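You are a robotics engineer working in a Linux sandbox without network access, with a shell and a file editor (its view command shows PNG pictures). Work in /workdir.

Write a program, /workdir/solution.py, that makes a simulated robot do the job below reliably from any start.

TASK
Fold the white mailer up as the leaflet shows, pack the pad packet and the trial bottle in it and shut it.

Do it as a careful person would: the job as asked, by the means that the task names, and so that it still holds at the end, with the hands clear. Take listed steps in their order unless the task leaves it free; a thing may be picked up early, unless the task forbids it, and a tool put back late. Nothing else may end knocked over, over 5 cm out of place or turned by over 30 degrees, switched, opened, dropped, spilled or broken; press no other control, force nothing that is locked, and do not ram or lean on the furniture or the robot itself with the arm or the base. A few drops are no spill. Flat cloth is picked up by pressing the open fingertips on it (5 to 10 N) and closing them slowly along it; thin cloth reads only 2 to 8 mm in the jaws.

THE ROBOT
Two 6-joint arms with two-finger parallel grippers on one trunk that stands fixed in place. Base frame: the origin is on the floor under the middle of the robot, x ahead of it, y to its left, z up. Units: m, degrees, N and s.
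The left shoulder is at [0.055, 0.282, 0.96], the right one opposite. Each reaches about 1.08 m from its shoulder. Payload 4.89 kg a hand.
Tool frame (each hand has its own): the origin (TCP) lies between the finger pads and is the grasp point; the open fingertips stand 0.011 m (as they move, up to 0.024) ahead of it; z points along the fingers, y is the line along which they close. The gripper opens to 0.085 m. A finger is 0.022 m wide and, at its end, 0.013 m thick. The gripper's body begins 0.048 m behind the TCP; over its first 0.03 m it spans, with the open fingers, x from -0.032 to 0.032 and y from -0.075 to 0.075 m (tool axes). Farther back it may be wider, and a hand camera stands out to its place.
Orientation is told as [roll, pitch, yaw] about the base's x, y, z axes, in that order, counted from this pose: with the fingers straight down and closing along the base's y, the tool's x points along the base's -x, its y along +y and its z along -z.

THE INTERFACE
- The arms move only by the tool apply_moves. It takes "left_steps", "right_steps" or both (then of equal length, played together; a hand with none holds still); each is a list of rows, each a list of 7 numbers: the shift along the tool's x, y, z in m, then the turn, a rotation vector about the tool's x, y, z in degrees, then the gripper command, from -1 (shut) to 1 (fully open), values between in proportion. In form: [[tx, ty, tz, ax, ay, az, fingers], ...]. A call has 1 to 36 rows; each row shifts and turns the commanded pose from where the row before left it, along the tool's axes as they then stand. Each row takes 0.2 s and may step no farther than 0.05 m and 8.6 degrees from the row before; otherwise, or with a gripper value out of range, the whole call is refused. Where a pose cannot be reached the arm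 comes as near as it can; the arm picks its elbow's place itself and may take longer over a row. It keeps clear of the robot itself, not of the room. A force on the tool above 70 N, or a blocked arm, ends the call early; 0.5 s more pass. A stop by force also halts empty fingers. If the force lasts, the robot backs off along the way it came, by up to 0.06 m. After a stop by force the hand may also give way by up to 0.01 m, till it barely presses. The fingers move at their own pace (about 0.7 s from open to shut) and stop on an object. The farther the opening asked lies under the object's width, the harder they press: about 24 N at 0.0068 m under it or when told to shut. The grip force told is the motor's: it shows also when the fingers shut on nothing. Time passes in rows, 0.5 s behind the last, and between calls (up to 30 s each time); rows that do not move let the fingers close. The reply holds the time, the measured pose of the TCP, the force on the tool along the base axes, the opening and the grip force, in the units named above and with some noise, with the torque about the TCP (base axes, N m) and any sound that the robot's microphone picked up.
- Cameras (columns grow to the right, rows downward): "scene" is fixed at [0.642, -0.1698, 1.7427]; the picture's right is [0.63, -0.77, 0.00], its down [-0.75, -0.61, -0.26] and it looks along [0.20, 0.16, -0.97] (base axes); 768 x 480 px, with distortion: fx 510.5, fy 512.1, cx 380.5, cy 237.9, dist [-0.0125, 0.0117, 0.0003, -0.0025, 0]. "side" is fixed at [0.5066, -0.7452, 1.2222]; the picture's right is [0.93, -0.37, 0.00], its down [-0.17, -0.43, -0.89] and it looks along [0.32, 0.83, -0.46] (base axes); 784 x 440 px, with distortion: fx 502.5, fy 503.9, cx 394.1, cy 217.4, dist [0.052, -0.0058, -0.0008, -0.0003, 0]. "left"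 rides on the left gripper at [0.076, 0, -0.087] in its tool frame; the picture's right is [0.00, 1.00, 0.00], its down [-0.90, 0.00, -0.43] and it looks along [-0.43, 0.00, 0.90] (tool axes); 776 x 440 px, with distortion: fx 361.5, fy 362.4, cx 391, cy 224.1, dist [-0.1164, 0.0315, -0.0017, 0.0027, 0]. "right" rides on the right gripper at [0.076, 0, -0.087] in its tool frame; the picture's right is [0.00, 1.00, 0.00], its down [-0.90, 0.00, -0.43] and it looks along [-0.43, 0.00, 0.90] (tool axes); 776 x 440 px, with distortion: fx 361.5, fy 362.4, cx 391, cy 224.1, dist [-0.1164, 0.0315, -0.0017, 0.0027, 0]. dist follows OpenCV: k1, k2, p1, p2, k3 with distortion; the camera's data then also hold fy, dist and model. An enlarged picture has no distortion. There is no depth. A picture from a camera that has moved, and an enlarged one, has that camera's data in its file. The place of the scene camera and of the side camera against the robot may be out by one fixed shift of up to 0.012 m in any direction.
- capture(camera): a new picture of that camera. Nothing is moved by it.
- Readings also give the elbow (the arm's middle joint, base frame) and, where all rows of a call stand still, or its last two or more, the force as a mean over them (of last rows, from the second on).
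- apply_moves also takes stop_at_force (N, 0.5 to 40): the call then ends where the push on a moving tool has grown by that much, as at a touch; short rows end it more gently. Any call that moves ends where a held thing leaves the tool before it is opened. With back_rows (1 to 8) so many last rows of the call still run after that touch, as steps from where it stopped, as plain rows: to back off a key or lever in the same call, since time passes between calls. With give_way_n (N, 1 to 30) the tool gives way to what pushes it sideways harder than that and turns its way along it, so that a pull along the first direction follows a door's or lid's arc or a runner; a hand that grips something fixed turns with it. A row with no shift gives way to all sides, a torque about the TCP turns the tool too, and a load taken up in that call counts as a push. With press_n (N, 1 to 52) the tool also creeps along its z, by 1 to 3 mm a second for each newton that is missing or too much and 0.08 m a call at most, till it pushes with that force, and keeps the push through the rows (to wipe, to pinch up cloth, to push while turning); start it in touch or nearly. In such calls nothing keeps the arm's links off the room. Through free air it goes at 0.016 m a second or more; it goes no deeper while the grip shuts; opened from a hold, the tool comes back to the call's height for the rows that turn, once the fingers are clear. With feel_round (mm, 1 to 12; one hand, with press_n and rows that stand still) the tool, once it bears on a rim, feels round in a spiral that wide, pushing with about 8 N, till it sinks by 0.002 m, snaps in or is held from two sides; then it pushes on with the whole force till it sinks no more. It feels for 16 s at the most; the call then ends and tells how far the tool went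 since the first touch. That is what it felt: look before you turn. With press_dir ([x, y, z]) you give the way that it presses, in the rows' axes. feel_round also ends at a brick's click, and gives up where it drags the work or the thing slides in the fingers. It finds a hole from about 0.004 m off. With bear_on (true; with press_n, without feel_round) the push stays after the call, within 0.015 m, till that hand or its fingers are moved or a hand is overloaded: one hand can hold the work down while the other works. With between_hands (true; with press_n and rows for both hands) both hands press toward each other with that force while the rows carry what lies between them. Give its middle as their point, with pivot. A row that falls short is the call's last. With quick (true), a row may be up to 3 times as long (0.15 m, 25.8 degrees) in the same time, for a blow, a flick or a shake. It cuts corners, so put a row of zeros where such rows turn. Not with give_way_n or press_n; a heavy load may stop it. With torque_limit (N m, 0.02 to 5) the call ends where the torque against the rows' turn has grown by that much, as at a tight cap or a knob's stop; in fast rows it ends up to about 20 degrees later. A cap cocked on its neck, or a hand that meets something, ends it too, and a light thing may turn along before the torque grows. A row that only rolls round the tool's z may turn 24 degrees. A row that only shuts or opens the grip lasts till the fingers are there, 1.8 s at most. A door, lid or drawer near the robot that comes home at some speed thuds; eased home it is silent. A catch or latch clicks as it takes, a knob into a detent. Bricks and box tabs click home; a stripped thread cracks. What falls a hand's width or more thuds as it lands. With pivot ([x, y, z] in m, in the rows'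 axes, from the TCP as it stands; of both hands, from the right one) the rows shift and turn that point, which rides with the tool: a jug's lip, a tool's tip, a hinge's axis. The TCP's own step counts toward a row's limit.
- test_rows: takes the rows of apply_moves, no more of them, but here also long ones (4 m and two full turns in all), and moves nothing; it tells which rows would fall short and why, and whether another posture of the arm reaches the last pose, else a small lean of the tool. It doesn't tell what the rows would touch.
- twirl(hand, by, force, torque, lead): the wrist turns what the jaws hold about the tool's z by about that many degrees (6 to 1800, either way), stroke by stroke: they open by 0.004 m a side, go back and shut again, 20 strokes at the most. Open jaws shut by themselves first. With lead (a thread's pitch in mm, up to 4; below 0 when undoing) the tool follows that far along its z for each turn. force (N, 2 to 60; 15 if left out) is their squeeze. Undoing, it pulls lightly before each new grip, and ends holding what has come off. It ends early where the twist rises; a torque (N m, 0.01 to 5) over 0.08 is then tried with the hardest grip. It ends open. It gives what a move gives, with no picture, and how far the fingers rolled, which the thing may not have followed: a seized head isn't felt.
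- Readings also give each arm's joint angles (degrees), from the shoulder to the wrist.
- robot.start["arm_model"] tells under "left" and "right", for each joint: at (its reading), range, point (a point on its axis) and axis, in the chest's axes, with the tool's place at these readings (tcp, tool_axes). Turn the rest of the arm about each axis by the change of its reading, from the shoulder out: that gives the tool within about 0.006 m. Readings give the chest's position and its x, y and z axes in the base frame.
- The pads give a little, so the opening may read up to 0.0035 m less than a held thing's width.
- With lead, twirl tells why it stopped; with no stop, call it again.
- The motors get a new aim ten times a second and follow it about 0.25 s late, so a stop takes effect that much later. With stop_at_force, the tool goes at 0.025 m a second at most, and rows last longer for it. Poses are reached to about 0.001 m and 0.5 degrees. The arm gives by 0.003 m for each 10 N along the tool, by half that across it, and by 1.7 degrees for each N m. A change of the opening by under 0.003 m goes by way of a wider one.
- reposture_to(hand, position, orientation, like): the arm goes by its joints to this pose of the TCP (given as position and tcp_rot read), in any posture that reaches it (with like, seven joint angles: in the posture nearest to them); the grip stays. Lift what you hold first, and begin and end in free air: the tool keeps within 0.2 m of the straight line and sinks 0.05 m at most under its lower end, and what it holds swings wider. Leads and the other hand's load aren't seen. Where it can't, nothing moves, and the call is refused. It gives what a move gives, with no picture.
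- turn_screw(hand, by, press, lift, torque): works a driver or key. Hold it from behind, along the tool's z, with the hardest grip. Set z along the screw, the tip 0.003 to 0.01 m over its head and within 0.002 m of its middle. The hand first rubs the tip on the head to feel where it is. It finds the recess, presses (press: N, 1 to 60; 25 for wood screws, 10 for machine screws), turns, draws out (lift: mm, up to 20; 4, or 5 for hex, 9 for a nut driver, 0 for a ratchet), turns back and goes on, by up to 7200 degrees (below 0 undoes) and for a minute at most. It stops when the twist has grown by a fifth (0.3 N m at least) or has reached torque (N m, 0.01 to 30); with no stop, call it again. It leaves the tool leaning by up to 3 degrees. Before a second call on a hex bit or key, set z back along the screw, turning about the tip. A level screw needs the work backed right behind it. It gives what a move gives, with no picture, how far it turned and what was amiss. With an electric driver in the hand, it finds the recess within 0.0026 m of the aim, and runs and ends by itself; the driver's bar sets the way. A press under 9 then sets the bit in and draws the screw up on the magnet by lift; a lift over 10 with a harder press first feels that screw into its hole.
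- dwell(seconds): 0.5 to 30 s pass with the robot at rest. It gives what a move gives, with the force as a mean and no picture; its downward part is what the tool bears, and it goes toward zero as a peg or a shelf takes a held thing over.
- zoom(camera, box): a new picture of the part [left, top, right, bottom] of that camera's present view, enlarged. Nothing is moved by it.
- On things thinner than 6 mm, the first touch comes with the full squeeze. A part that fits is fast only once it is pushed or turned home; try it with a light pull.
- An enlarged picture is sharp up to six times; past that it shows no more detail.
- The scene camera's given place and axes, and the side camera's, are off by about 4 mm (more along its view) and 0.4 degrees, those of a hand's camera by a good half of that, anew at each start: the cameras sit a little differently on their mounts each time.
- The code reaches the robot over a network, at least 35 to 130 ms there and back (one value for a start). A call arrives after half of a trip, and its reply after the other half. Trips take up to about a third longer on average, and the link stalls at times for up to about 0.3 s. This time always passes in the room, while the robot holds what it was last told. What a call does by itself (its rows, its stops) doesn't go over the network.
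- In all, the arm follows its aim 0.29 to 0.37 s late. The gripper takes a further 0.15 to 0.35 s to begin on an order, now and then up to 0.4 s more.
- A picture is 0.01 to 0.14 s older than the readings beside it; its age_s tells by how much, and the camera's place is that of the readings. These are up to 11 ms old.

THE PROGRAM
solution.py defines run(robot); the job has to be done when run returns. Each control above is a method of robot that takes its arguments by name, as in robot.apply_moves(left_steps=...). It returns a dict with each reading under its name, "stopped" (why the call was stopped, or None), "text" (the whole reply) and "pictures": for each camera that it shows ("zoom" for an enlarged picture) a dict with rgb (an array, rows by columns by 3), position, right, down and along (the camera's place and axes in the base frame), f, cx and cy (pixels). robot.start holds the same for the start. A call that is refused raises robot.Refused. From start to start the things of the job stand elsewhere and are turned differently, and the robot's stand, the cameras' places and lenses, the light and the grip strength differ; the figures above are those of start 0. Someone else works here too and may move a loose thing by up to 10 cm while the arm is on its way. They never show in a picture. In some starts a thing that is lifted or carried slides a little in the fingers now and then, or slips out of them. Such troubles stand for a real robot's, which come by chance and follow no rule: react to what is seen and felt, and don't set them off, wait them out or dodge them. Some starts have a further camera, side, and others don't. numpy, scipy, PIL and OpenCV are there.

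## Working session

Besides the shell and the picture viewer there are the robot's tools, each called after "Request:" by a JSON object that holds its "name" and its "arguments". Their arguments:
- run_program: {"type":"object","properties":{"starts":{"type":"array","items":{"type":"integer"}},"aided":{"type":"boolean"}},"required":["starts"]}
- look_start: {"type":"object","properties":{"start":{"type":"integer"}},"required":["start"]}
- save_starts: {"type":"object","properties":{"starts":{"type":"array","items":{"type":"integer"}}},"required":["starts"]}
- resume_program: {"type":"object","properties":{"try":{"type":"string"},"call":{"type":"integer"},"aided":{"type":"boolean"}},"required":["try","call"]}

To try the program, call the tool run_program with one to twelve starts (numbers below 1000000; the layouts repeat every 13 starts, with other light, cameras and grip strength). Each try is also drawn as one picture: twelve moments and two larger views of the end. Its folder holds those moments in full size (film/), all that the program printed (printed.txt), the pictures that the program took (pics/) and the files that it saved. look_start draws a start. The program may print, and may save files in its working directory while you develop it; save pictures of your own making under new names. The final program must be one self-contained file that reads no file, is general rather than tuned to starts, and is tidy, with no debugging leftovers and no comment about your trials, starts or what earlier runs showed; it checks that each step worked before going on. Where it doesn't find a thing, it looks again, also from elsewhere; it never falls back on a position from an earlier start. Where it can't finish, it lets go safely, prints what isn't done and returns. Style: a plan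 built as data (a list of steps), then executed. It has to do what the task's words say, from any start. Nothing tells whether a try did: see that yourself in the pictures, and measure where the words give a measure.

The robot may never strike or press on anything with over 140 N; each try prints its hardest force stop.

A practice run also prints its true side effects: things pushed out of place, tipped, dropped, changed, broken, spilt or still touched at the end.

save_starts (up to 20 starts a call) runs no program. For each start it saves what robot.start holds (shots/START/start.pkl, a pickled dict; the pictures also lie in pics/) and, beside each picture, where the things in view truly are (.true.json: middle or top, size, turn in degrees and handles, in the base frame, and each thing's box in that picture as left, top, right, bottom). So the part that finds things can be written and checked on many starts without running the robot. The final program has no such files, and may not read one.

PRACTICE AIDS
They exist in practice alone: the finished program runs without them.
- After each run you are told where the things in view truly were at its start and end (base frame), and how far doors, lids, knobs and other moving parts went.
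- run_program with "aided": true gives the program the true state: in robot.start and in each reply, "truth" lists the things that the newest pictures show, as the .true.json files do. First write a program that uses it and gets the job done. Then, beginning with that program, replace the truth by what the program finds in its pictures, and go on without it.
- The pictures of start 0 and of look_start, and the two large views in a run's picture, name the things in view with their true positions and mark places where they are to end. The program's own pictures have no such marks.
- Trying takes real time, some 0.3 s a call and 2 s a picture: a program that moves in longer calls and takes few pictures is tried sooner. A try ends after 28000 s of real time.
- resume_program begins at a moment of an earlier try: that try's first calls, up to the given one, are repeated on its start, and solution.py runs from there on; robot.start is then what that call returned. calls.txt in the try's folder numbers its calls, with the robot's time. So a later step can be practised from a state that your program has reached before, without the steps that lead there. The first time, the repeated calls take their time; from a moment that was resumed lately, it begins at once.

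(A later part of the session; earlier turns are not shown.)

```bash
cd /workdir; ls -R runs | head -60; cat runs/002_start0/calls.txt; python3 -c "
from PIL import Image
import glob
fs=sorted(glob.glob('runs/002_start0/pics/*zoom*.png'))
ims=[Image.open(f) for f in fs]
print([i.size for i in ims])
W=Image.new('RGB',(784*2,480*3))
for i,m in enumerate(ims): W.paste(m,((i%2)*784,(i//2)*480))
W.save('tmp/m1.png')
"
```

```text
runs:
002_start0

runs/002_start0:
calls.txt
film
film.png
pics
printed.txt
solution.py

runs/002_start0/film:
00_0s.png
01_0s.png
02_0s.png
03_0s.png
04_0s.png
05_0s.png
06_1s.png
07_1s.png
08_1s.png
09_1s.png
10_1s.png
11_1s.png

runs/002_start0/pics:
000_left.json
000_left.png
000_right.json
000_right.png
000_scene.json
000_scene.png
000_side.json
000_side.png
001_zoom.json
001_zoom.png
002_zoom.json
002_zoom.png
003_zoom.json
003_zoom.png
004_zoom.json
004_zoom.png
005_zoom.json
005_zoom.png
006_zoom.json
006_zoom.png
1 0.2 s zoom
2 0.3 s zoom
3 0.5 s zoom
4 0.6 s zoom
5 0.7 s zoom
6 0.8 s zoom
[(784, 443), (784, 443), (784, 443), (784, 443), (768, 480), (768, 480)]
```

View /workdir/tmp/m1.png

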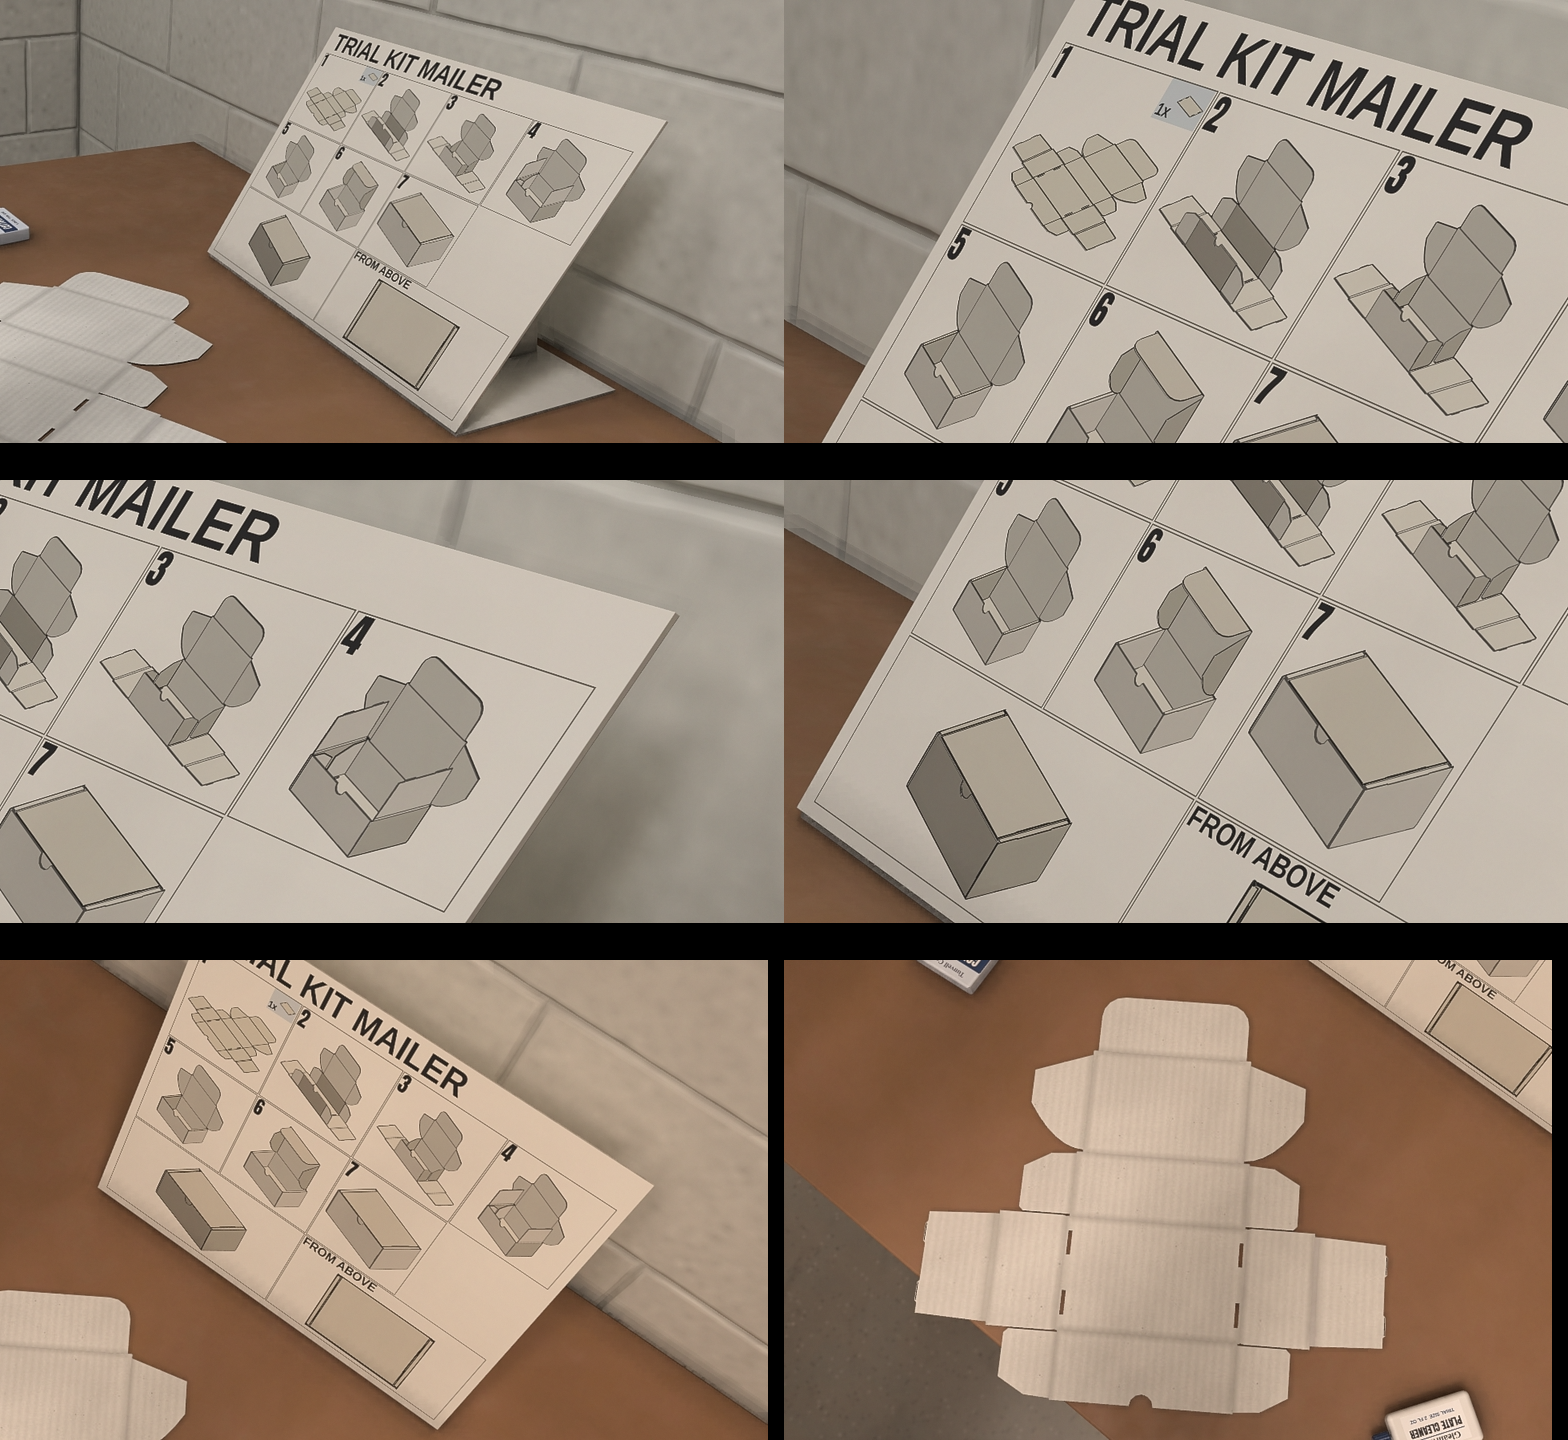

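```bash
cd /workdir
cat > dev.py <<'EOF'
import numpy as np, time, json
from scipy.spatial.transform import Rotation as Rot
R0=np.diag([-1.,1.,-1.])
def rpy2R(a): return Rot.from_euler('xyz',a,degrees=True).as_matrix()@R0
def R2rpy(R): return Rot.from_matrix(R@R0.T).as_euler('xyz',degrees=True)
def rot(axis,deg):
    a=np.array(axis,float); return Rot.from_rotvec(a/np.linalg.norm(a)*np.radians(deg)).as_matrix()
def Rz(d): return rot([0,0,1],d)
def A(*x): return np.array(x,float)
def G(w): return float(np.clip(w/0.085*2-1,-1,1))
def tipz(w):
    y=0.037-(0.0854-w)/2
    return 0.011+np.sqrt(0.0575**2-y*y)-0.044
SH={'left':'L','right':'R','front':'F','back':'B','outer':'o','inner':'i','wall':'w','top':'t','ear':'e','lid':'lid','wing':'wg','tuck':'tuck','flap':''}
class Rig:
    def __init__(s,robot):
        s.r=robot; s.last=robot.start; s.cmd={}; s.T={}; s.n=0
        for h in('left','right'):
            s.sync(h); s.cmd[h][2]=s.last[h+'_width'] if s.last[h+'_width']>0.004 else 0
        s.take(robot.start)
    def take(s,r):
        s.last=r if 'left_position' in r else s.last
        s.fresh=set()
        tr=r.get('truth') or []
        if isinstance(tr,dict): tr=tr['things']
        for t in tr: s.T[t['name']]=t; s.fresh.add(t['name'])
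    def meas(s,h): return np.array(s.last[h+'_position']),rpy2R(s.last[h+'_tcp_rot'])
    def sync(s,h):
        p,R=s.meas(h); s.cmd[h]=[p,R,s.cmd[h][2] if h in s.cmd else 0.085]
    def F(s,h): return np.array(s.last[h+'_ft_force'])
    def angles(s):
        return ' '.join(''.join(SH[w] for w in n.split()[2:])+'=%.0f'%s.T[n]['now'] for n in sorted(s.fresh) if 'now' in s.T[n])
    def look(s,cams=('scene',),tag=''):
        fr=set()
        for c in cams:
            s.take(s.r.capture(camera=c)); s.n+=1; fr|=s.fresh
        s.fresh=fr; m=s.T.get('white mailer',{})
        print(tag,'#%d'%s.n,m.get('centre'),m.get('yaw'),m.get('tilt'),s.angles())
    def frame(s):
        m=s.T['white mailer']; return A(m['centre'][0],m['centre'][1],0.74),Rz(m['yaw'])
    def interp(s,a,b,step=0.04,ang=8.0,n=None):
        rv=Rot.from_matrix(a[1].T@b[1]).as_rotvec()
        if n is None: n=max(1,int(np.ceil(max(np.linalg.norm(b[0]-a[0])/step,np.degrees(np.linalg.norm(rv))/ang)-1e-9)))
        return [[a[0]+(b[0]-a[0])*k/n,a[1]@Rot.from_rotvec(rv*k/n).as_matrix(),b[2]] for k in range(1,n+1)]
    def rows(s,h,path):
        out=[];p,R,_=s.cmd[h]
        for q,Q,w in path:
            out.append([*map(float,R.T@(q-p)),*map(float,np.degrees(Rot.from_matrix(R.T@Q).as_rotvec())),G(w)]); p,R=q,Q
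        return out
    def play(s,left=None,right=None,**kw):
        P={h:list(p) for h,p in(('left',left),('right',right)) if p}
        n=max(len(p) for p in P.values())
        for p in P.values(): p+=[p[-1]]*(n-len(p))
        for i in range(0,n,36):
            r=s.r.apply_moves(**{h+'_steps':s.rows(h,p[i:i+36]) for h,p in P.items()},**kw); s.n+=1
            s.take(r)
            for h,p in P.items(): s.cmd[h]=list(p[i:i+36][-1])
            if r['stopped'] or 'press_n' in kw:
                for h in P: s.sync(h)
            if r['stopped']:
                if 'stop_at_force' not in kw: print('STOP',s.n,r['stopped'])
                break
        return r
    def path(s,h,*way,step=0.04,ang=8.0):
        a=s.cmd[h];out=[]
        for w in way:
            b=[a[i] if i>=len(w) or w[i] is None else w[i] for i in range(3)]; b[0]=np.array(b[0],float)
            out+=s.interp(a,b,step,ang); a=b
        return out
    def go(s,h,*way,step=0.04,ang=8.0,**kw): return s.play(**{h:s.path(h,*way,step=step,ang=ang)},**kw)
    def st(s,h,tag=''):
        p,R=s.meas(h); print(tag,h,'t',s.last['t'],'p',p,'err',np.round((p-s.cmd[h][0])*1000,1),'rot',s.last[h+'_tcp_rot'],'F',s.last[h+'_ft_force'],'w',s.last[h+'_width'])
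EOF
cat > solution.py <<'EOF'
import sys; sys.path.insert(0,'/workdir')
from dev import *
def run(robot):
    g=Rig(robot)
    o,M=g.frame()
    t0=time.time()
    r=g.play(left=g.path('left',(A(0.62,0.35,1.05),rpy2R([0,0,0]),0.0)),right=g.path('right',(A(0.72,0.106,1.05),rpy2R([0,25,0]),0.085)))
    print(time.time()-t0,r['text'],list(r),list(r['pictures']))
    g.st('left');g.st('right')
    g.look(['right'])
    robot.zoom(camera='right',box=[200,100,580,320])
    g.go('right',(A(0.62,-0.2,1.05),rpy2R([0,0,0]),0.085))
    g.go('left',(A(0.75,0.106,0.80),rpy2R([0,0,0]),0.0))
    r=g.go('left',(A(0.75,0.106,0.755),),step=0.004,stop_at_force=3)
    print(r['text']); g.st('left')
    g.go('left',(g.cmd['left'][0],),); g.st('left')
    g.go('left',(g.cmd['left'][0]-A(0,0,0.003),),); g.st('left')
    g.go('left',(g.cmd['left'][0],),); g.st('left')
    g.go('left',(g.cmd['left'][0],),); g.st('left')
    g.go('left',(g.cmd['left'][0]-A(0,0,0.002),),); g.st('left')
    g.go('right',(A(0.6,-0.2,1.0),),); g.st('left')
    g.go('left',(g.cmd['left'][0]-A(0.06,0,0),),step=0.01); g.st('left')
    g.look(['scene','side','left'])
    g.go('left',(g.cmd['left'][0],rpy2R([0,0,20])),ang=3); g.st('left')
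    g.look(['scene','side','left'])
    print(time.time()-t0)
EOF
```

```text
(no output)
```

Request:
{"name": "run_program", "arguments": {"starts": [4], "aided": true}}

```text
start 4: the program ran to its end; ended at 21 s after 20 calls; force stops 0; side effects: none; picture: runs/003_start4/film.png
truly, at the start (base frame, m): white mailer middle [0.749, 0.106, 0.741], turned -92.0 degrees; pad packet middle [0.916, 0.352, 0.749], turned -1.0 degrees; white mailer inside top [0.753, 0.106, 0.742], turned -92.0 degrees; trial bottle middle [0.661, -0.228, 0.75], turned -73.0 degrees; white mailer right front ear middle [0.662, 0.002, 0.741], turned to -0.0 degrees (shut 90.0, open 0.0); white mailer right inner wall middle [0.743, -0.08, 0.741], turned to 0.0 degrees (shut 90.0, open 0.0); white mailer right wall top middle [0.744, -0.046, 0.741], turned to 0.0 degrees (shut 90.0, open 0.0); white mailer right outer wall middle [0.745, -0.012, 0.741], turned to -0.0 degrees (shut 90.0, open 0.0); white mailer front wall middle [0.664, 0.109, 0.741], turned to 0.0 degrees (shut 90.0, open 0.0); white mailer right back ear middle [0.829, -0.003, 0.741], turned to 0.0 degrees (shut 90.0, open 0.0)
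truly, at the end (base frame, m): white mailer middle [0.749, 0.106, 0.741], turned -92.0 degrees; pad packet middle [0.916, 0.352, 0.749], turned -1.0 degrees; white mailer inside top [0.753, 0.106, 0.742], turned -92.0 degrees; trial bottle middle [0.661, -0.228, 0.75], turned -73.0 degrees; white mailer left front ear middle [0.668, 0.216, 0.741], turned to -0.0 degrees (shut 90.0, open 0.0); white mailer front wall middle [0.664, 0.109, 0.741], turned to 0.0 degrees (shut 90.0, open 0.0); white mailer left outer wall middle [0.753, 0.224, 0.741], turned to -0.0 degrees (shut 90.0, open 0.0); white mailer left wall top middle [0.754, 0.259, 0.741], turned to 0.0 degrees (shut 90.0, open 0.0); white mailer left inner wall middle [0.755, 0.292, 0.741], turned to 0.0 degrees (shut 90.0, open 0.0); white mailer right front ear middle [0.662, 0.002, 0.741], turned to -0.0 degrees (shut 90.0, open 0.0); white mailer left back ear middle [0.836, 0.211, 0.741], turned to 0.0 degrees (shut 90.0, open 0.0); white mailer back wall middle [0.834, 0.104, 0.741], turned to -0.0 degrees (shut 90.0, open 0.0); white mailer right outer wall middle [0.745, -0.012, 0.741], turned to -0.0 degrees (shut 90.0, open 0.0); white mailer right wall top middle [0.744, -0.046, 0.741], turned to 0.0 degrees (shut 90.0, open 0.0); white mailer right inner wall middle [0.743, -0.08, 0.741], turned to 0.0 degrees (shut 90.0, open 0.0); white mailer left lid wing middle [0.923, 0.202, 0.741], turned to 0.0 degrees (shut 90.0, open 0.0)
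truly, parts that move: white mailer right front ear turns from 90 (shut) to 0 (open) degrees: -0 at the start, -0 to -0 on the way, -0 at the end; white mailer right inner wall turns from 90 (shut) to 0 (open) degrees: 0 at the start, 0 to 0 on the way, 0 at the end; white mailer right wall top turns from 90 (shut) to 0 (open) degrees: 0 at the start, 0 to 0 on the way, 0 at the end; white mailer right outer wall turns from 90 (shut) to 0 (open) degrees: -0 at the start, -0 to -0 on the way, -0 at the end; white mailer front wall turns from 90 (shut) to 0 (open) degrees: 0 at the start, 0 to 0 on the way, 0 at the end; white mailer right back ear turns from 90 (shut) to 0 (open) degrees: 0 at the start, 0 to 0 on the way, 0 at the end; white mailer back wall turns from 90 (shut) to 0 (open) degrees: -0 at the start, -0 to -0 on the way, -0 at the end; white mailer left front ear turns from 90 (shut) to 0 (open) degrees: -0 at the start, -0 to -0 on the way, -0 at the end
right joints allow a turn about the tool's z of", 'chest position', 'chest axes', 'truth', 'pictures'] []
 left t 2.3 p [0.5011 0.4884 1.0433] err [-118.9  138.4   -6.7] rot [0.1, 0.1, 0.1] F [0.2, 0.9, -0.8] w 0.0
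 right t 2.3 p [0.687  0.0475 1.0495] err [-33.  -58.5  -0.5] rot [0.2, 18.7, 0.1] F [0.1, -0.8, -1.0] w 0.0847
 #2 [0.749, 0.106, 0.741] -92.0 0 Bw=-0 Fw=0 LBe=0 LFe=-0 Low=-0 Lwt=0 RBe=0 RFe=-0 Riw=0 Rlidwg=0 Row=-0 Rwt=0
t: 10.7
left_position: [0.6304, 0.2438, 0.7638]
left_tcp_rot: [0.1, 0.1, 0.0]
left_ft_force: [0.2, 0.2, 1.7]
left_ft_torque: [0.02, -0.03, 0.0]
left_width: 0.0
left_grasp_force: 23.5
left_joint angles: [4.2, 34.0, 0.0, 107.4, 141.3, 90.1, 4.3]
left_elbow: [0.2983, 0.3951, 1.3115]
right_position: [0.5867, -0.256, 1.0367]
right_tcp_rot: [0.1, -6.2, -0.1]
right_ft_force: [-0.8, -0.5, -0.3]
right_ft_torque: [-0.02, -0.02, 0.02]
right_width: 0.0847
right_grasp_force: 0.0
right_joint angles: [3.3, 4.8, 0.0, 102.5, 113.6, 90.2, 3.4]
right_elbow: [0.0948, -0.4095, 1.3848]
left joints allow a turn about the tool's z of: [180.0, -170.0]
chest position: [0.0, -0.0001, 0.9599]
chest axes: [[1.0, 0.0, 0.0], [0.0, 1.0, 0.0], [0.0, 0.0, 1.0]]
stopped in row 11 (left hand): the force on the tool changed by as much as was asked; the commanded pose now lies on the row's line, as far along as the tool got
 left t 10.7 p [0.6304 0.2438 0.7638] err [0. 0. 0.] rot [0.1, 0.1, 0.0] F [0.2, 0.2, 1.7] w 0.0
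 left t 11.6 p [0.6304 0.2438 0.7638] err [0. 0. 0.] rot [0.1, 0.0, 0.0] F [0.3, 0.5, -0.6] w 0.0
 left t 12.6 p [0.6304 0.2438 0.7637] err [0.  0.  2.9] rot [0.1, 0.0, 0.0] F [-2.0, 0.1, 7.2] w 0.0
 left t 13.5 p [0.6304 0.2438 0.7637] err [0.  0.  2.9] rot [0.1, 0.0, 0.0] F [-2.1, 0.2, 7.2] w 0.0
 left t 14.5 p [0.6304 0.2438 0.7637] err [0.  0.  2.9] rot [0.1, 0.0, 0.0] F [-1.3, 1.0, 7.2] w 0.0
 left t 15.4 p [0.6304 0.2438 0.7637] err [0.  0.  4.9] rot [0.0, 0.0, 0.0] F [-2.3, -0.8, 14.2] w 0.0
 left t 16.6 p [0.6304 0.2438 0.7637] err [0.  0.  4.9] rot [0.0, 0.0, 0.0] F [-2.7, -1.6, 13.3] w 0.0
 left t 18.6 p [0.57   0.2432 0.7598] err [-0.4 -0.6  1. ] rot [0.1, 0.0, 0.0] F [-0.2, -1.1, 0.2] w 0.0
 #15 [0.749, 0.106, 0.741] -92.0 0 Bw=-0 Fw=0 LBe=0 LFe=-0 Liw=0 Llidwg=0 Low=-0 Lwt=0 RFe=-0 Riw=0 Row=-0 Rwt=0
 left t 21.0 p [0.5693 0.2428 0.7589] err [-1.1 -1.   0.1] rot [-0.1, 0.0, 19.9] F [-0.3, -0.1, 0.0] w 0.0
 #19 [0.749, 0.106, 0.741] -92.0 0 Bw=-0 Fw=0 LBe=0 LFe=-0 Liw=0 Llidwg=0 Low=-0 Lwt=0 RFe=-0 Riw=0 Row=-0 Rwt=0
19.800031185150146
```

```bash
cd /workdir; head -24 runs/003_start4/printed.txt | cut -c1-600; cat runs/003_start4/calls.txt | head -5
```

```text
1.1539254188537598 t: 2.3
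left_position: [0.5011, 0.4884, 1.0433]
left_tcp_rot: [0.1, 0.1, 0.1]
left_ft_force: [0.2, 0.9, -0.8]
left_ft_torque: [0.04, 0.03, 0.01]
left_width: 0.0
left_grasp_force: 23.6
left_joint angles: [-26.2, -7.3, 0.0, 111.5, 104.1, 90.2, -26.1]
left_elbow: [0.0148, 0.3874, 1.3833]
right_position: [0.687, 0.0475, 1.0495]
right_tcp_rot: [0.2, 18.7, 0.1]
right_ft_force: [0.1, -0.8, -1.0]
right_ft_torque: [0.01, 0.02, -0.02]
right_width: 0.0847
right_grasp_force: 0.0
right_joint angles: [24.4, 64.1, 0.0, 1.4, 48.4, 82.3, 23.2]
right_elbow: [0.4062, -0.258, 1.1453]
right hand out of reach, approached as far as the arm can: row 6 (row 6: joint 3 at its end (1 is at the shoulder); short by 0.028 m and 3.0 degrees)
left joints allow a turn about the tool's z of: [140.0, -200.0]
right joints allow a turn about the tool's z of: [150.0, -190.0]
chest position: [0.0001, -0.0001, 0.9599]
chest axes: [[1.0, 0.0, 0.0], [0.0, 1.0, 0.0], [0.0, 0.0, 1.0]] ['stopped', 'text', 't', 'left_position', 'left_tcp_rot', 'left_ft_force', 'left_ft_torque', 'left_width', 'left_grasp_force', 'left_joint angles', 'left_elbow', 'right_position', 'right_tcp_rot', 'right_ft_force', 'right_ft_torque', 'right_width', 'right_grasp_force', 'right_joint angles', 'right_elbow', 'right hand out of reach, approached as far as the arm can', "left joints allow a turn about the tool's z of", "right joints allow a turn about the tool's z of", 'chest position', 'chest axes', 'truth', 'pictures'] []
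 left t 2.3 p [0.5011 0.4884 1.0433] err [-118.9  138.4   -6.7] rot [0.1, 0.1, 0.1] F [0.2, 0.9, -0.8] w 0.0
 right t 2.3 p [0.687  0.0475 1.0495] err [-33.  -58.5  -0.5] rot [0.2, 18.7, 0.1] F [0.1, -0.8, -1.0] w 0.0847
1 2.3 s apply_moves
2 2.4 s capture
3 2.5 s zoom
4 5.2 s apply_moves
5 8.0 s apply_moves
```

```bash
cd /workdir
python3 - <<'EOF'
import re
s=open('/workdir/dev.py').read()
s=s.replace("""            if r['stopped'] or 'press_n' in kw:
                for h in P: s.sync(h)
""","""            short=[k+': '+str(r[k]) for k in r if 'reach' in k or 'short' in str(r[k])[:300] and k not in('text','truth')]
            if short:
                print('SHORT',s.n,short)
                for h in P: s.sync(h)
                break
            if r['stopped'] or 'press_n' in kw:
                for h in P: s.sync(h)
            known=('position','tcp_rot','ft_force','ft_torque','width','grasp_force','joint angles','elbow','axes',"z of")
            for k in r:
                if k not in('t','text','stopped','truth','pictures') and not k.endswith(known) and not k.startswith('stopped'): print('  NOTE',s.n,k,':',r[k])
""")
s+='''
class Kin:
    def __init__(s,start,h):
        m=start['arm_model'][h]; idx=[0,1,3,4,5,6]
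        C=np.array(start['chest position'])
        s.at=np.array(m['at'])[idx]; s.rng=np.array(m['range'])[idx]
        s.pt=np.array(m['point'])[idx]+C; s.ax=np.array(m['axis'])[idx]; s.ax/=np.linalg.norm(s.ax,axis=1)[:,None]
        s.p=np.array(m['tcp'])+C; s.R=np.array(m['tool_axes']).T
    def fk(s,q):
        R=np.eye(3);t=np.zeros(3);pts=[];axs=[]
        for i in range(6):
            pts.append(R@s.pt[i]+t); axs.append(R@s.ax[i])
            Q=Rot.from_rotvec(s.ax[i]*np.radians(q[i]-s.at[i])).as_matrix()
            t=t+R@(s.pt[i]-Q@s.pt[i]); R=R@Q
        return R@s.p+t,R@s.R,np.array(pts),np.array(axs)
    def ik(s,p,R,q,it=40):
        q=np.array(q,float)
        for _ in range(it):
            P,Q,pts,axs=s.fk(q)
            e=np.r_[p-P,0.3*Rot.from_matrix(R@Q.T).as_rotvec()]
            if np.linalg.norm(e)<2e-4: break
            J=np.r_[np.cross(axs,P-pts).T,0.3*axs.T]
            d=np.degrees(J.T@np.linalg.solve(J@J.T+1e-4*np.eye(6),e))
            q=np.clip(q+d*min(1,20/abs(d).max()),s.rng[:,0],s.rng[:,1])
        return q,np.linalg.norm(e)
'''
open('/workdir/dev.py','w').write(s)
EOF
cat > solution.py <<'EOF'
import sys; sys.path.insert(0,'/workdir')
from dev import *
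def px(c,p):
    d=np.array(p)-c['position']; z=d@c['along']
    return c['cx']+c['f']*(d@c['right'])/z, c['cy']+c['f']*(d@c['down'])/z
def zoom(g,cam,p,half=60):
    x,y=px(g.r.start['pictures'][cam],p)
    g.take(g.r.zoom(camera=cam,box=[int(x-half*1.7),int(y-half),int(x+half*1.7),int(y+half)])); g.n+=1
    print('zoom',g.n,g.angles())
def run(robot):
    g=Rig(robot)
    o,M=g.frame()
    g.go('left',(A(0.75,0.3,0.9),rpy2R([0,0,0]),0.06),(o+A(0,0,0.04),rpy2R([0,0,-2])))
    g.go('left',(o+A(0,0,0.005),),step=0.004,stop_at_force=3); g.st('left')
    zoom(g,'side',o+A(0,0,0.06))
    g.go('left',(g.cmd['left'][0]-A(0,0,0.003),),); g.st('left')
    g.go('left',(g.cmd['left'][0]+A(0.03,-0.08,0),),step=0.01); g.st('left')
    g.look(['side'])
    g.go('left',(None,rpy2R([0,0,20])),ang=3); g.st('left')
    g.look(['side'])
    g.go('left',(None,rpy2R([0,0,0])),ang=3); g.st('left')
    g.go('left',(g.cmd['left'][0]-A(0,0,0.003),),); g.st('left')
    g.look(['side'])
    o,M=g.frame()
    # edge lift of the right side
    Rr=M@rpy2R([0,0,0])
    e=o+M@A(0.232,0,0)
    g.go('right',(e+A(0,0,0.1),Rr,0.0),(e+A(0,0,0.035),))
    g.go('right',(e+A(0,0,0.015),),step=0.004,stop_at_force=2); g.st('right')
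    zoom(g,'side',e+A(0,0,0.04),40)
    g.go('right',(g.cmd['right'][0]+A(0,0,0.0004),))
    g.go('right',(g.cmd['right'][0]+M@A(-0.015,0,0),),step=0.002,stop_at_force=3); g.st('right')
    print(M.T@(g.meas('right')[0]-o))
    zoom(g,'side',e+A(0,0,0.02),30)
    p0=g.cmd['right'][0]+M@A(-0.001,0,0); L=0.063
    for a0,a1 in((0,10),(10,25),(25,45)):
        g.play(right=[[p0+M@A(-L*(1-np.cos(np.radians(a))),0,L*np.sin(np.radians(a))),Rr,0] for a in np.linspace(a0,a1,6)]); g.st('right')
        zoom(g,'side',e+A(0,0,0.02),50)
EOF
```

```text
(no output)
```

Request:
{"name": "run_program", "arguments": {"starts": [4], "aided": true}}

```text
start 4: the program ran to its end; ended at 31 s after 23 calls; force stops 0; side effects: mailer is still touched; picture: runs/004_start4/film.png
truly, at the start (base frame, m): white mailer middle [0.749, 0.106, 0.741], turned -92.0 degrees; pad packet middle [0.916, 0.352, 0.749], turned -1.0 degrees; white mailer inside top [0.753, 0.106, 0.742], turned -92.0 degrees; trial bottle middle [0.661, -0.228, 0.75], turned -73.0 degrees; white mailer right front ear middle [0.662, 0.002, 0.741], turned to -0.0 degrees (shut 90.0, open 0.0); white mailer right inner wall middle [0.743, -0.08, 0.741], turned to 0.0 degrees (shut 90.0, open 0.0); white mailer right wall top middle [0.744, -0.046, 0.741], turned to 0.0 degrees (shut 90.0, open 0.0); white mailer right outer wall middle [0.745, -0.012, 0.741], turned to -0.0 degrees (shut 90.0, open 0.0); white mailer front wall middle [0.664, 0.109, 0.741], turned to 0.0 degrees (shut 90.0, open 0.0); white mailer right back ear middle [0.829, -0.003, 0.741], turned to 0.0 degrees (shut 90.0, open 0.0)
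truly, at the end (base frame, m): white mailer middle [0.768, 0.074, 0.741], turned -90.0 degrees; pad packet middle [0.916, 0.352, 0.749], turned -1.0 degrees; white mailer inside top [0.772, 0.074, 0.742], turned -90.0 degrees; trial bottle middle [0.661, -0.228, 0.75], turned -73.0 degrees; white mailer right inner wall middle [0.768, -0.112, 0.742], turned to 0.1 degrees (shut 90.0, open 0.0); white mailer right outer wall middle [0.768, -0.044, 0.741], turned to 0.5 degrees (shut 90.0, open 0.0); white mailer right wall top middle [0.768, -0.078, 0.742], turned to 0.2 degrees (shut 90.0, open 0.0); white mailer back wall middle [0.854, 0.074, 0.741], turned to -0.0 degrees (shut 90.0, open 0.0); white mailer right back ear middle [0.852, -0.033, 0.741], turned to 0.0 degrees (shut 90.0, open 0.0); white mailer front wall middle [0.683, 0.074, 0.741], turned to 0.1 degrees (shut 90.0, open 0.0); white mailer right front ear middle [0.684, -0.033, 0.741], turned to 0.0 degrees (shut 90.0, open 0.0); white mailer lid middle [0.938, 0.074, 0.741], turned to 0.0 degrees (shut 90.0, open 0.0); white mailer left outer wall middle [0.768, 0.192, 0.741], turned to -0.0 degrees (shut 90.0, open 0.0); white mailer right lid wing middle [0.939, -0.028, 0.741], turned to 0.1 degrees (shut 90.0, open 0.0); white mailer left back ear middle [0.852, 0.181, 0.741], turned to 0.0 degrees (shut 90.0, open 0.0); white mailer left front ear middle [0.684, 0.181, 0.741], turned to 0.0 degrees (shut 90.0, open 0.0)
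truly, parts that move: white mailer right front ear turns from 90 (shut) to 0 (open) degrees: -0 at the start, -0 to -0 on the way, 0 at the end; white mailer right inner wall turns from 90 (shut) to 0 (open) degrees: 0 at the start, 0 to 0.1 on the way, 0.1 at the end; white mailer right wall top turns from 90 (shut) to 0 (open) degrees: 0 at the start, 0 to 0.2 on the way, 0.2 at the end; white mailer right outer wall turns from 90 (shut) to 0 (open) degrees: -0 at the start, -0 to 0.5 on the way, 0.5 at the end; white mailer front wall turns from 90 (shut) to 0 (open) degrees: 0 at the start, 0 to 0.1 on the way, 0.1 at the end; white mailer right back ear turns from 90 (shut) to 0 (open) degrees: 0 at the start, 0 to 0 on the way, 0 at the end; white mailer back wall turns from 90 (shut) to 0 (open) degrees: -0 at the start, -0 to -0 on the way, -0 at the end; white mailer left outer wall turns from 90 (shut) to 0 (open) degrees: -0 at the start, -0 to -0 on the way, -0 at the end
 left t 6.9 p [0.7484 0.1062 0.7607] err [0. 0. 0.] rot [-0.1, 0.2, -1.7] F [0.4, -0.9, 0.8] w 0.0601
zoom 3 Bw=0 Fw=0 LBe=0 LFe=0 Low=0 Lwt=-0 lid=-0 RBe=0 RFe=0 Riw=-0 Row=0 Rwt=-0
 left t 7.9 p [0.7485 0.1062 0.7606] err [0.1 0.  2.9] rot [0.0, 0.1, -1.9] F [-1.0, -0.2, 5.5] w 0.0608
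 left t 11.2 p [0.7786 0.0256 0.7604] err [ 0.2 -0.6  2.7] rot [0.3, 0.0, -1.8] F [-1.0, 1.3, 8.1] w 0.0608
 #6 [0.769, 0.072, 0.741] -90.0 0 Bw=0 Fw=0 LBe=0 LFe=0 Low=0 lid=-0 RBe=0 RFe=0 Riw=0 Rlidwg=0 Row=0 Rwt=0
 left t 13.6 p [0.7788 0.0255 0.7605] err [ 0.4 -0.7  2.8] rot [0.0, -0.4, 19.1] F [-2.4, 0.3, 9.1] w 0.0608
 #8 [0.768, 0.072, 0.741] -89.0 0 Bw=0 Fw=0 LBe=0 LFe=0 Low=-0 lid=-0 RBe=0 RFe=0 Riw=0 Rlidwg=0 Row=0 Rwt=0
 left t 15.8 p [0.7785 0.0251 0.7604] err [ 0.1 -1.1  2.7] rot [-0.2, -0.3, 0.2] F [0.0, -1.1, 8.6] w 0.0611
 left t 16.8 p [0.7786 0.0252 0.7601] err [ 0.2 -1.   5.4] rot [-0.2, -0.3, 0.1] F [-5.9, -0.2, 14.7] w 0.0616
 #11 [0.768, 0.072, 0.741] -90.0 0 Bw=0 Fw=0 LBe=0 LFe=0 Low=-0 lid=-0 RBe=0 RFe=0 Riw=0 Rlidwg=0 Row=0 Rwt=0
 right t 22.1 p [ 0.7673 -0.1604  0.7639] err [0. 0. 0.] rot [0.1, 0.1, -90.2] F [-0.2, 0.3, 0.5] w 0.0
zoom 14 Bw=0 Fw=0 LBe=0 LFe=0 Low=-0 lid=-0 RBe=0 RFe=0 Riw=0 Rlidwg=0 Row=0 Rwt=0
 right t 24.7 p [ 0.7682 -0.1558  0.7639] err [0. 0. 0.] rot [0.2, 0.1, -90.2] F [-0.7, 0.0, 2.8] w 0.0
[2.278e-01 2.000e-04 2.390e-02]
zoom 17 Bw=-0 Fw=0 LBe=0 LFe=0 Low=-0 lid=0 RBe=0 RFe=0 Riw=-0 Rlidwg=0 Row=0 Rwt=-0
 right t 26.7 p [ 0.7676 -0.1533  0.7751] err [-0.6  0.5  0.3] rot [-0.3, -0.1, -89.7] F [-0.1, 0.0, -1.0] w 0.0
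zoom 19 Bw=-0 Fw=0 LBe=0 LFe=0 Low=0 lid=0 RBe=0 RFe=0 Riw=0 Rlidwg=0 Row=0 Rwt=0
 right t 28.7 p [ 0.7666 -0.1488  0.7895] err [-1.6  0.1 -1. ] rot [-0.3, -0.1, -89.7] F [0.0, 0.1, -0.1] w 0.0
zoom 21 Bw=-0 Fw=0 LBe=0 LFe=0 Low=0 lid=0 RBe=0 RFe=0 Riw=0 Rlidwg=0 Row=0 Rwt=0
 right t 30.9 p [ 0.7677 -0.1356  0.8078] err [-0.5  0.7 -0.6] rot [-0.3, -0.1, -89.7] F [0.0, 0.6, 0.5] w 0.0
zoom 23 Bw=-0 Fw=0 LBe=0 LFe=0 Low=-0 lid=0 RBe=0 RFe=0 Riw=0 Rlidwg=0 Row=0 Rwt=0
```

```bash
cd /workdir; cat > mont.py <<'EOF'
import sys,glob,os
from PIL import Image,ImageDraw
# usage: mont.py [rundir|last] pattern cols width [from to]
run=sys.argv[1]
if run.startswith('last'): run=sorted(glob.glob('/workdir/runs/*'),key=lambda p:int(os.path.basename(p).split('_')[0]))[-1-int(run[4:] or 0)]
elif run.isdigit(): run=glob.glob('/workdir/runs/%03d_*'%int(run))[0]
pat=sys.argv[2]; cols=int(sys.argv[3]); w=int(sys.argv[4])
fs=sorted(glob.glob(run+'/'+pat+'.png'))
if len(sys.argv)>5: fs=fs[int(sys.argv[5]):int(sys.argv[6]) if len(sys.argv)>6 else None]
ims=[Image.open(f).convert('RGB') for f in fs]
ims=[m.resize((w,int(m.height*w/m.width)),Image.LANCZOS) for m in ims]
h=max(m.height for m in ims)
W=Image.new('RGB',(w*cols,h*((len(ims)+cols-1)//cols)))
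for i,m in enumerate(ims):
    ImageDraw.Draw(m).text((3,3),os.path.basename(fs[i])[:-4],fill=(255,255,0)); W.paste(m,((i%cols)*w,(i//cols)*h))
W.save('/workdir/tmp/m.png'); print(run,len(ims),W.size)
EOF
python3 mont.py last 'pics/*zoom' 2 700; cat $(ls -d runs/* | tail -1)/printed.txt | cut -c1-300
```

```text
/workdir/runs/004_start4 6 (1400, 1185)
 left t 6.9 p [0.7484 0.1062 0.7607] err [0. 0. 0.] rot [-0.1, 0.2, -1.7] F [0.4, -0.9, 0.8] w 0.0601
zoom 3 Bw=0 Fw=0 LBe=0 LFe=0 Low=0 Lwt=-0 lid=-0 RBe=0 RFe=0 Riw=-0 Row=0 Rwt=-0
 left t 7.9 p [0.7485 0.1062 0.7606] err [0.1 0.  2.9] rot [0.0, 0.1, -1.9] F [-1.0, -0.2, 5.5] w 0.0608
 left t 11.2 p [0.7786 0.0256 0.7604] err [ 0.2 -0.6  2.7] rot [0.3, 0.0, -1.8] F [-1.0, 1.3, 8.1] w 0.0608
 #6 [0.769, 0.072, 0.741] -90.0 0 Bw=0 Fw=0 LBe=0 LFe=0 Low=0 lid=-0 RBe=0 RFe=0 Riw=0 Rlidwg=0 Row=0 Rwt=0
 left t 13.6 p [0.7788 0.0255 0.7605] err [ 0.4 -0.7  2.8] rot [0.0, -0.4, 19.1] F [-2.4, 0.3, 9.1] w 0.0608
 #8 [0.768, 0.072, 0.741] -89.0 0 Bw=0 Fw=0 LBe=0 LFe=0 Low=-0 lid=-0 RBe=0 RFe=0 Riw=0 Rlidwg=0 Row=0 Rwt=0
 left t 15.8 p [0.7785 0.0251 0.7604] err [ 0.1 -1.1  2.7] rot [-0.2, -0.3, 0.2] F [0.0, -1.1, 8.6] w 0.0611
 left t 16.8 p [0.7786 0.0252 0.7601] err [ 0.2 -1.   5.4] rot [-0.2, -0.3, 0.1] F [-5.9, -0.2, 14.7] w 0.0616
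 #11 [0.768, 0.072, 0.741] -90.0 0 Bw=0 Fw=0 LBe=0 LFe=0 Low=-0 lid=-0 RBe=0 RFe=0 Riw=0 Rlidwg=0 Row=0 Rwt=0
 right t 22.1 p [ 0.7673 -0.1604  0.7639] err [0. 0. 0.] rot [0.1, 0.1, -90.2] F [-0.2, 0.3, 0.5] w 0.0
zoom 14 Bw=0 Fw=0 LBe=0 LFe=0 Low=-0 lid=-0 RBe=0 RFe=0 Riw=0 Rlidwg=0 Row=0 Rwt=0
 right t 24.7 p [ 0.7682 -0.1558  0.7639] err [0. 0. 0.] rot [0.2, 0.1, -90.2] F [-0.7, 0.0, 2.8] w 0.0
[2.278e-01 2.000e-04 2.390e-02]
zoom 17 Bw=-0 Fw=0 LBe=0 LFe=0 Low=-0 lid=0 RBe=0 RFe=0 Riw=-0 Rlidwg=0 Row=0 Rwt=-0
 right t 26.7 p [ 0.7676 -0.1533  0.7751] err [-0.6  0.5  0.3] rot [-0.3, -0.1, -89.7] F [-0.1, 0.0, -1.0] w 0.0
zoom 19 Bw=-0 Fw=0 LBe=0 LFe=0 Low=0 lid=0 RBe=0 RFe=0 Riw=0 Rlidwg=0 Row=0 Rwt=0
 right t 28.7 p [ 0.7666 -0.1488  0.7895] err [-1.6  0.1 -1. ] rot [-0.3, -0.1, -89.7] F [0.0, 0.1, -0.1] w 0.0
zoom 21 Bw=-0 Fw=0 LBe=0 LFe=0 Low=0 lid=0 RBe=0 RFe=0 Riw=0 Rlidwg=0 Row=0 Rwt=0
 right t 30.9 p [ 0.7677 -0.1356  0.8078] err [-0.5  0.7 -0.6] rot [-0.3, -0.1, -89.7] F [0.0, 0.6, 0.5] w 0.0
zoom 23 Bw=-0 Fw=0 LBe=0 LFe=0 Low=-0 lid=0 RBe=0 RFe=0 Riw=0 Rlidwg=0 Row=0 Rwt=0
```

View /workdir/tmp/m.png

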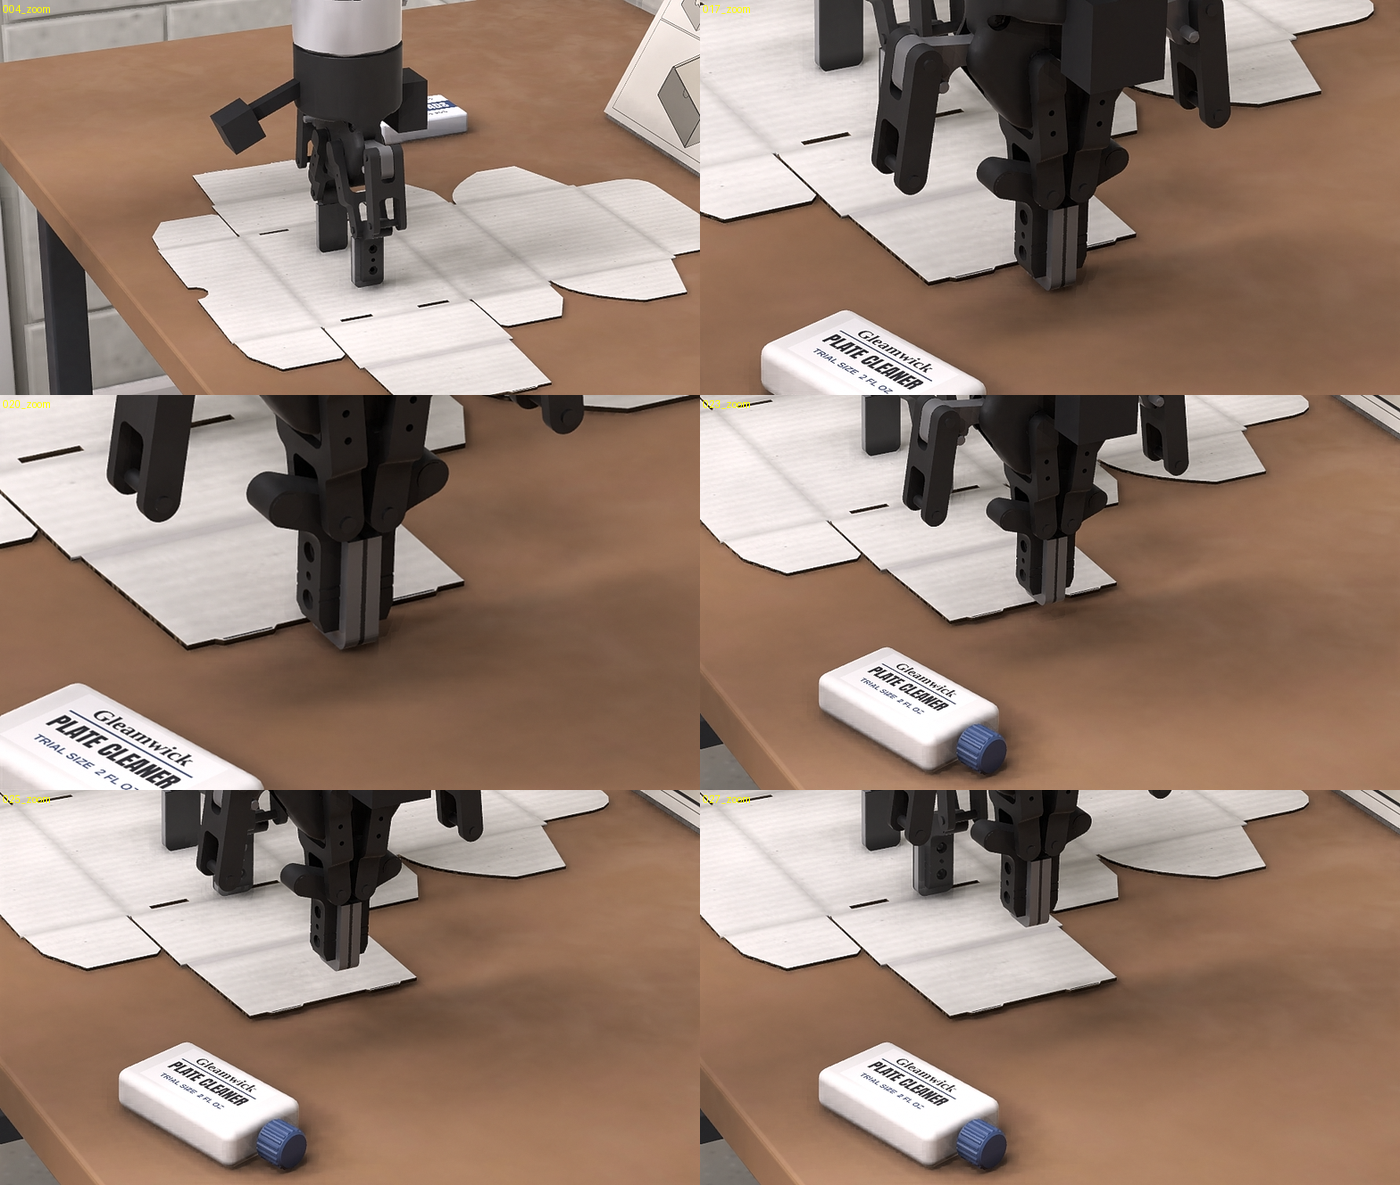

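```bash
cd /workdir; cat >> dev.py <<'EOF'
def px(c,p):
    d=np.array(p)-c['position']; z=d@c['along']
    return c['cx']+c['f']*(d@c['right'])/z, c['cy']+c['f']*(d@c['down'])/z, c['f']/z
def zoom(g,cam,p,half=0.1,tag=''):
    c=g.r.start['pictures'][cam] if 'cams' not in g.__dict__ else g.cams[cam]
    x,y,k=px(c,p); half*=k; H,W=c['rgb'].shape[:2]
    r=g.r.zoom(camera=cam,box=[int(max(0,x-half*1.7)),int(max(0,y-half)),int(min(W,x+half*1.7)),int(min(H,y+half))]); g.take(r); g.n+=1
    m=g.T.get('white mailer',{})
    print(tag,'z#%d'%g.n,m.get('centre'),m.get('yaw'),m.get('tilt'),g.angles())
    return r
def Rzy(z,y):
    z=A(*z)/np.linalg.norm(z); y=A(*y); y=y-z*(y@z); y/=np.linalg.norm(y); return np.array([np.cross(y,z),y,z]).T
EOF
cat > solution.py <<'EOF'
import sys; sys.path.insert(0,'/workdir')
from dev import *
import pickle
def run(robot):
    g=Rig(robot)
    c=robot.start['pictures']['side']; print(c['position'],c['along'])
    h='right' if c['position'][1]<0 else 'left'
    p=c['position']+0.42*c['along']; p[2]-=0.02
    print(p)
    a=np.degrees(np.arctan2(c['along'][1],c['along'][0]))
    out=[]
    for yaw,w in((a,0.0),(a,0.04),(a-90,0.04)):
        R=Rzy(c['down'],Rz(yaw-a)@A(*c['right'])*-1) if yaw==a else Rzy(c['down'],c['along'])
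        g.go(h,(p,R,w)); g.go(h,(p,R,w)); g.st(h)
        for half,dz in((0.025,0.01),(0.09,-0.05)):
            r=zoom(g,'side',g.meas(h)[0]+dz*g.meas(h)[1][:,2],half)
            out.append((r['pictures']['zoom'],g.meas(h),w))
    pickle.dump(out,open('finger.pkl','wb'))
EOF
```

```text
(no output)
```

Request:
{"name": "run_program", "arguments": {"starts": [4]}}

```text
start 4: the program ran to its end; ended at 12 s after 12 calls; force stops 0; side effects: none; picture: runs/005_start4/film.png
truly, at the start (base frame, m): white mailer middle [0.749, 0.106, 0.741], turned -92.0 degrees; pad packet middle [0.916, 0.352, 0.749], turned -1.0 degrees; white mailer inside top [0.753, 0.106, 0.742], turned -92.0 degrees; trial bottle middle [0.661, -0.228, 0.75], turned -73.0 degrees; white mailer right front ear middle [0.662, 0.002, 0.741], turned to -0.0 degrees (shut 90.0, open 0.0); white mailer right inner wall middle [0.743, -0.08, 0.741], turned to 0.0 degrees (shut 90.0, open 0.0); white mailer right wall top middle [0.744, -0.046, 0.741], turned to 0.0 degrees (shut 90.0, open 0.0); white mailer right outer wall middle [0.745, -0.012, 0.741], turned to -0.0 degrees (shut 90.0, open 0.0); white mailer front wall middle [0.664, 0.109, 0.741], turned to 0.0 degrees (shut 90.0, open 0.0); white mailer right back ear middle [0.829, -0.003, 0.741], turned to 0.0 degrees (shut 90.0, open 0.0)
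truly, at the end (base frame, m): white mailer middle [0.749, 0.106, 0.741], turned -92.0 degrees; pad packet middle [0.916, 0.352, 0.749], turned -1.0 degrees; white mailer inside top [0.753, 0.106, 0.742], turned -92.0 degrees; trial bottle middle [0.661, -0.228, 0.75], turned -73.0 degrees
truly, parts that move: white mailer right front ear turns from 90 (shut) to 0 (open) degrees: -0 at the start, -0 to -0 on the way, -0 at the end; white mailer right inner wall turns from 90 (shut) to 0 (open) degrees: 0 at the start, 0 to 0 on the way, 0 at the end; white mailer right wall top turns from 90 (shut) to 0 (open) degrees: 0 at the start, 0 to 0 on the way, 0 at the end; white mailer right outer wall turns from 90 (shut) to 0 (open) degrees: -0 at the start, -0 to -0 on the way, -0 at the end; white mailer front wall turns from 90 (shut) to 0 (open) degrees: 0 at the start, 0 to 0 on the way, 0 at the end; white mailer right back ear turns from 90 (shut) to 0 (open) degrees: 0 at the start, 0 to 0 on the way, 0 at the end
[ 0.2409 -1.0567  1.3075] [ 0.4009  0.8451 -0.3536]
[ 0.409278 -0.701758  1.138988]
  NOTE 2 left_mean force : [0.14, -0.22, -0.08]
  NOTE 2 right_mean force : [0.01, 0.05, -0.06]
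 right t 5.0 p [ 0.409  -0.7016  1.1384] err [-0.3  0.2 -0.6] rot [0.1, 20.5, 64.6] F [0.2, -0.2, 0.5] w 0.0
 z#3 None None None 
 z#4 None None None 
  NOTE 5 left_mean force : [-0.15, -0.05, 0.11]
  NOTE 5 right_mean force : [0.12, 0.07, -0.18]
  NOTE 6 left_mean force : [0.0, 0.15, 0.21]
  NOTE 6 right_mean force : [0.37, 0.16, 0.21]
 right t 7.9 p [ 0.409  -0.7016  1.1385] err [-0.3  0.2 -0.5] rot [0.1, 20.5, 64.6] F [0.1, 0.0, 0.0] w 0.0402
 z#7 None None None 
 z#8 None None None 
  NOTE 10 left_mean force : [-0.15, 0.12, -0.44]
  NOTE 10 right_mean force : [0.0, 0.06, -0.29]
 right t 12.1 p [ 0.4088 -0.7016  1.138 ] err [-0.5  0.2 -1. ] rot [-20.8, -0.2, -25.5] F [0.3, 0.1, -0.1] w 0.0402
 z#11 None None None 
 z#12 None None None
```

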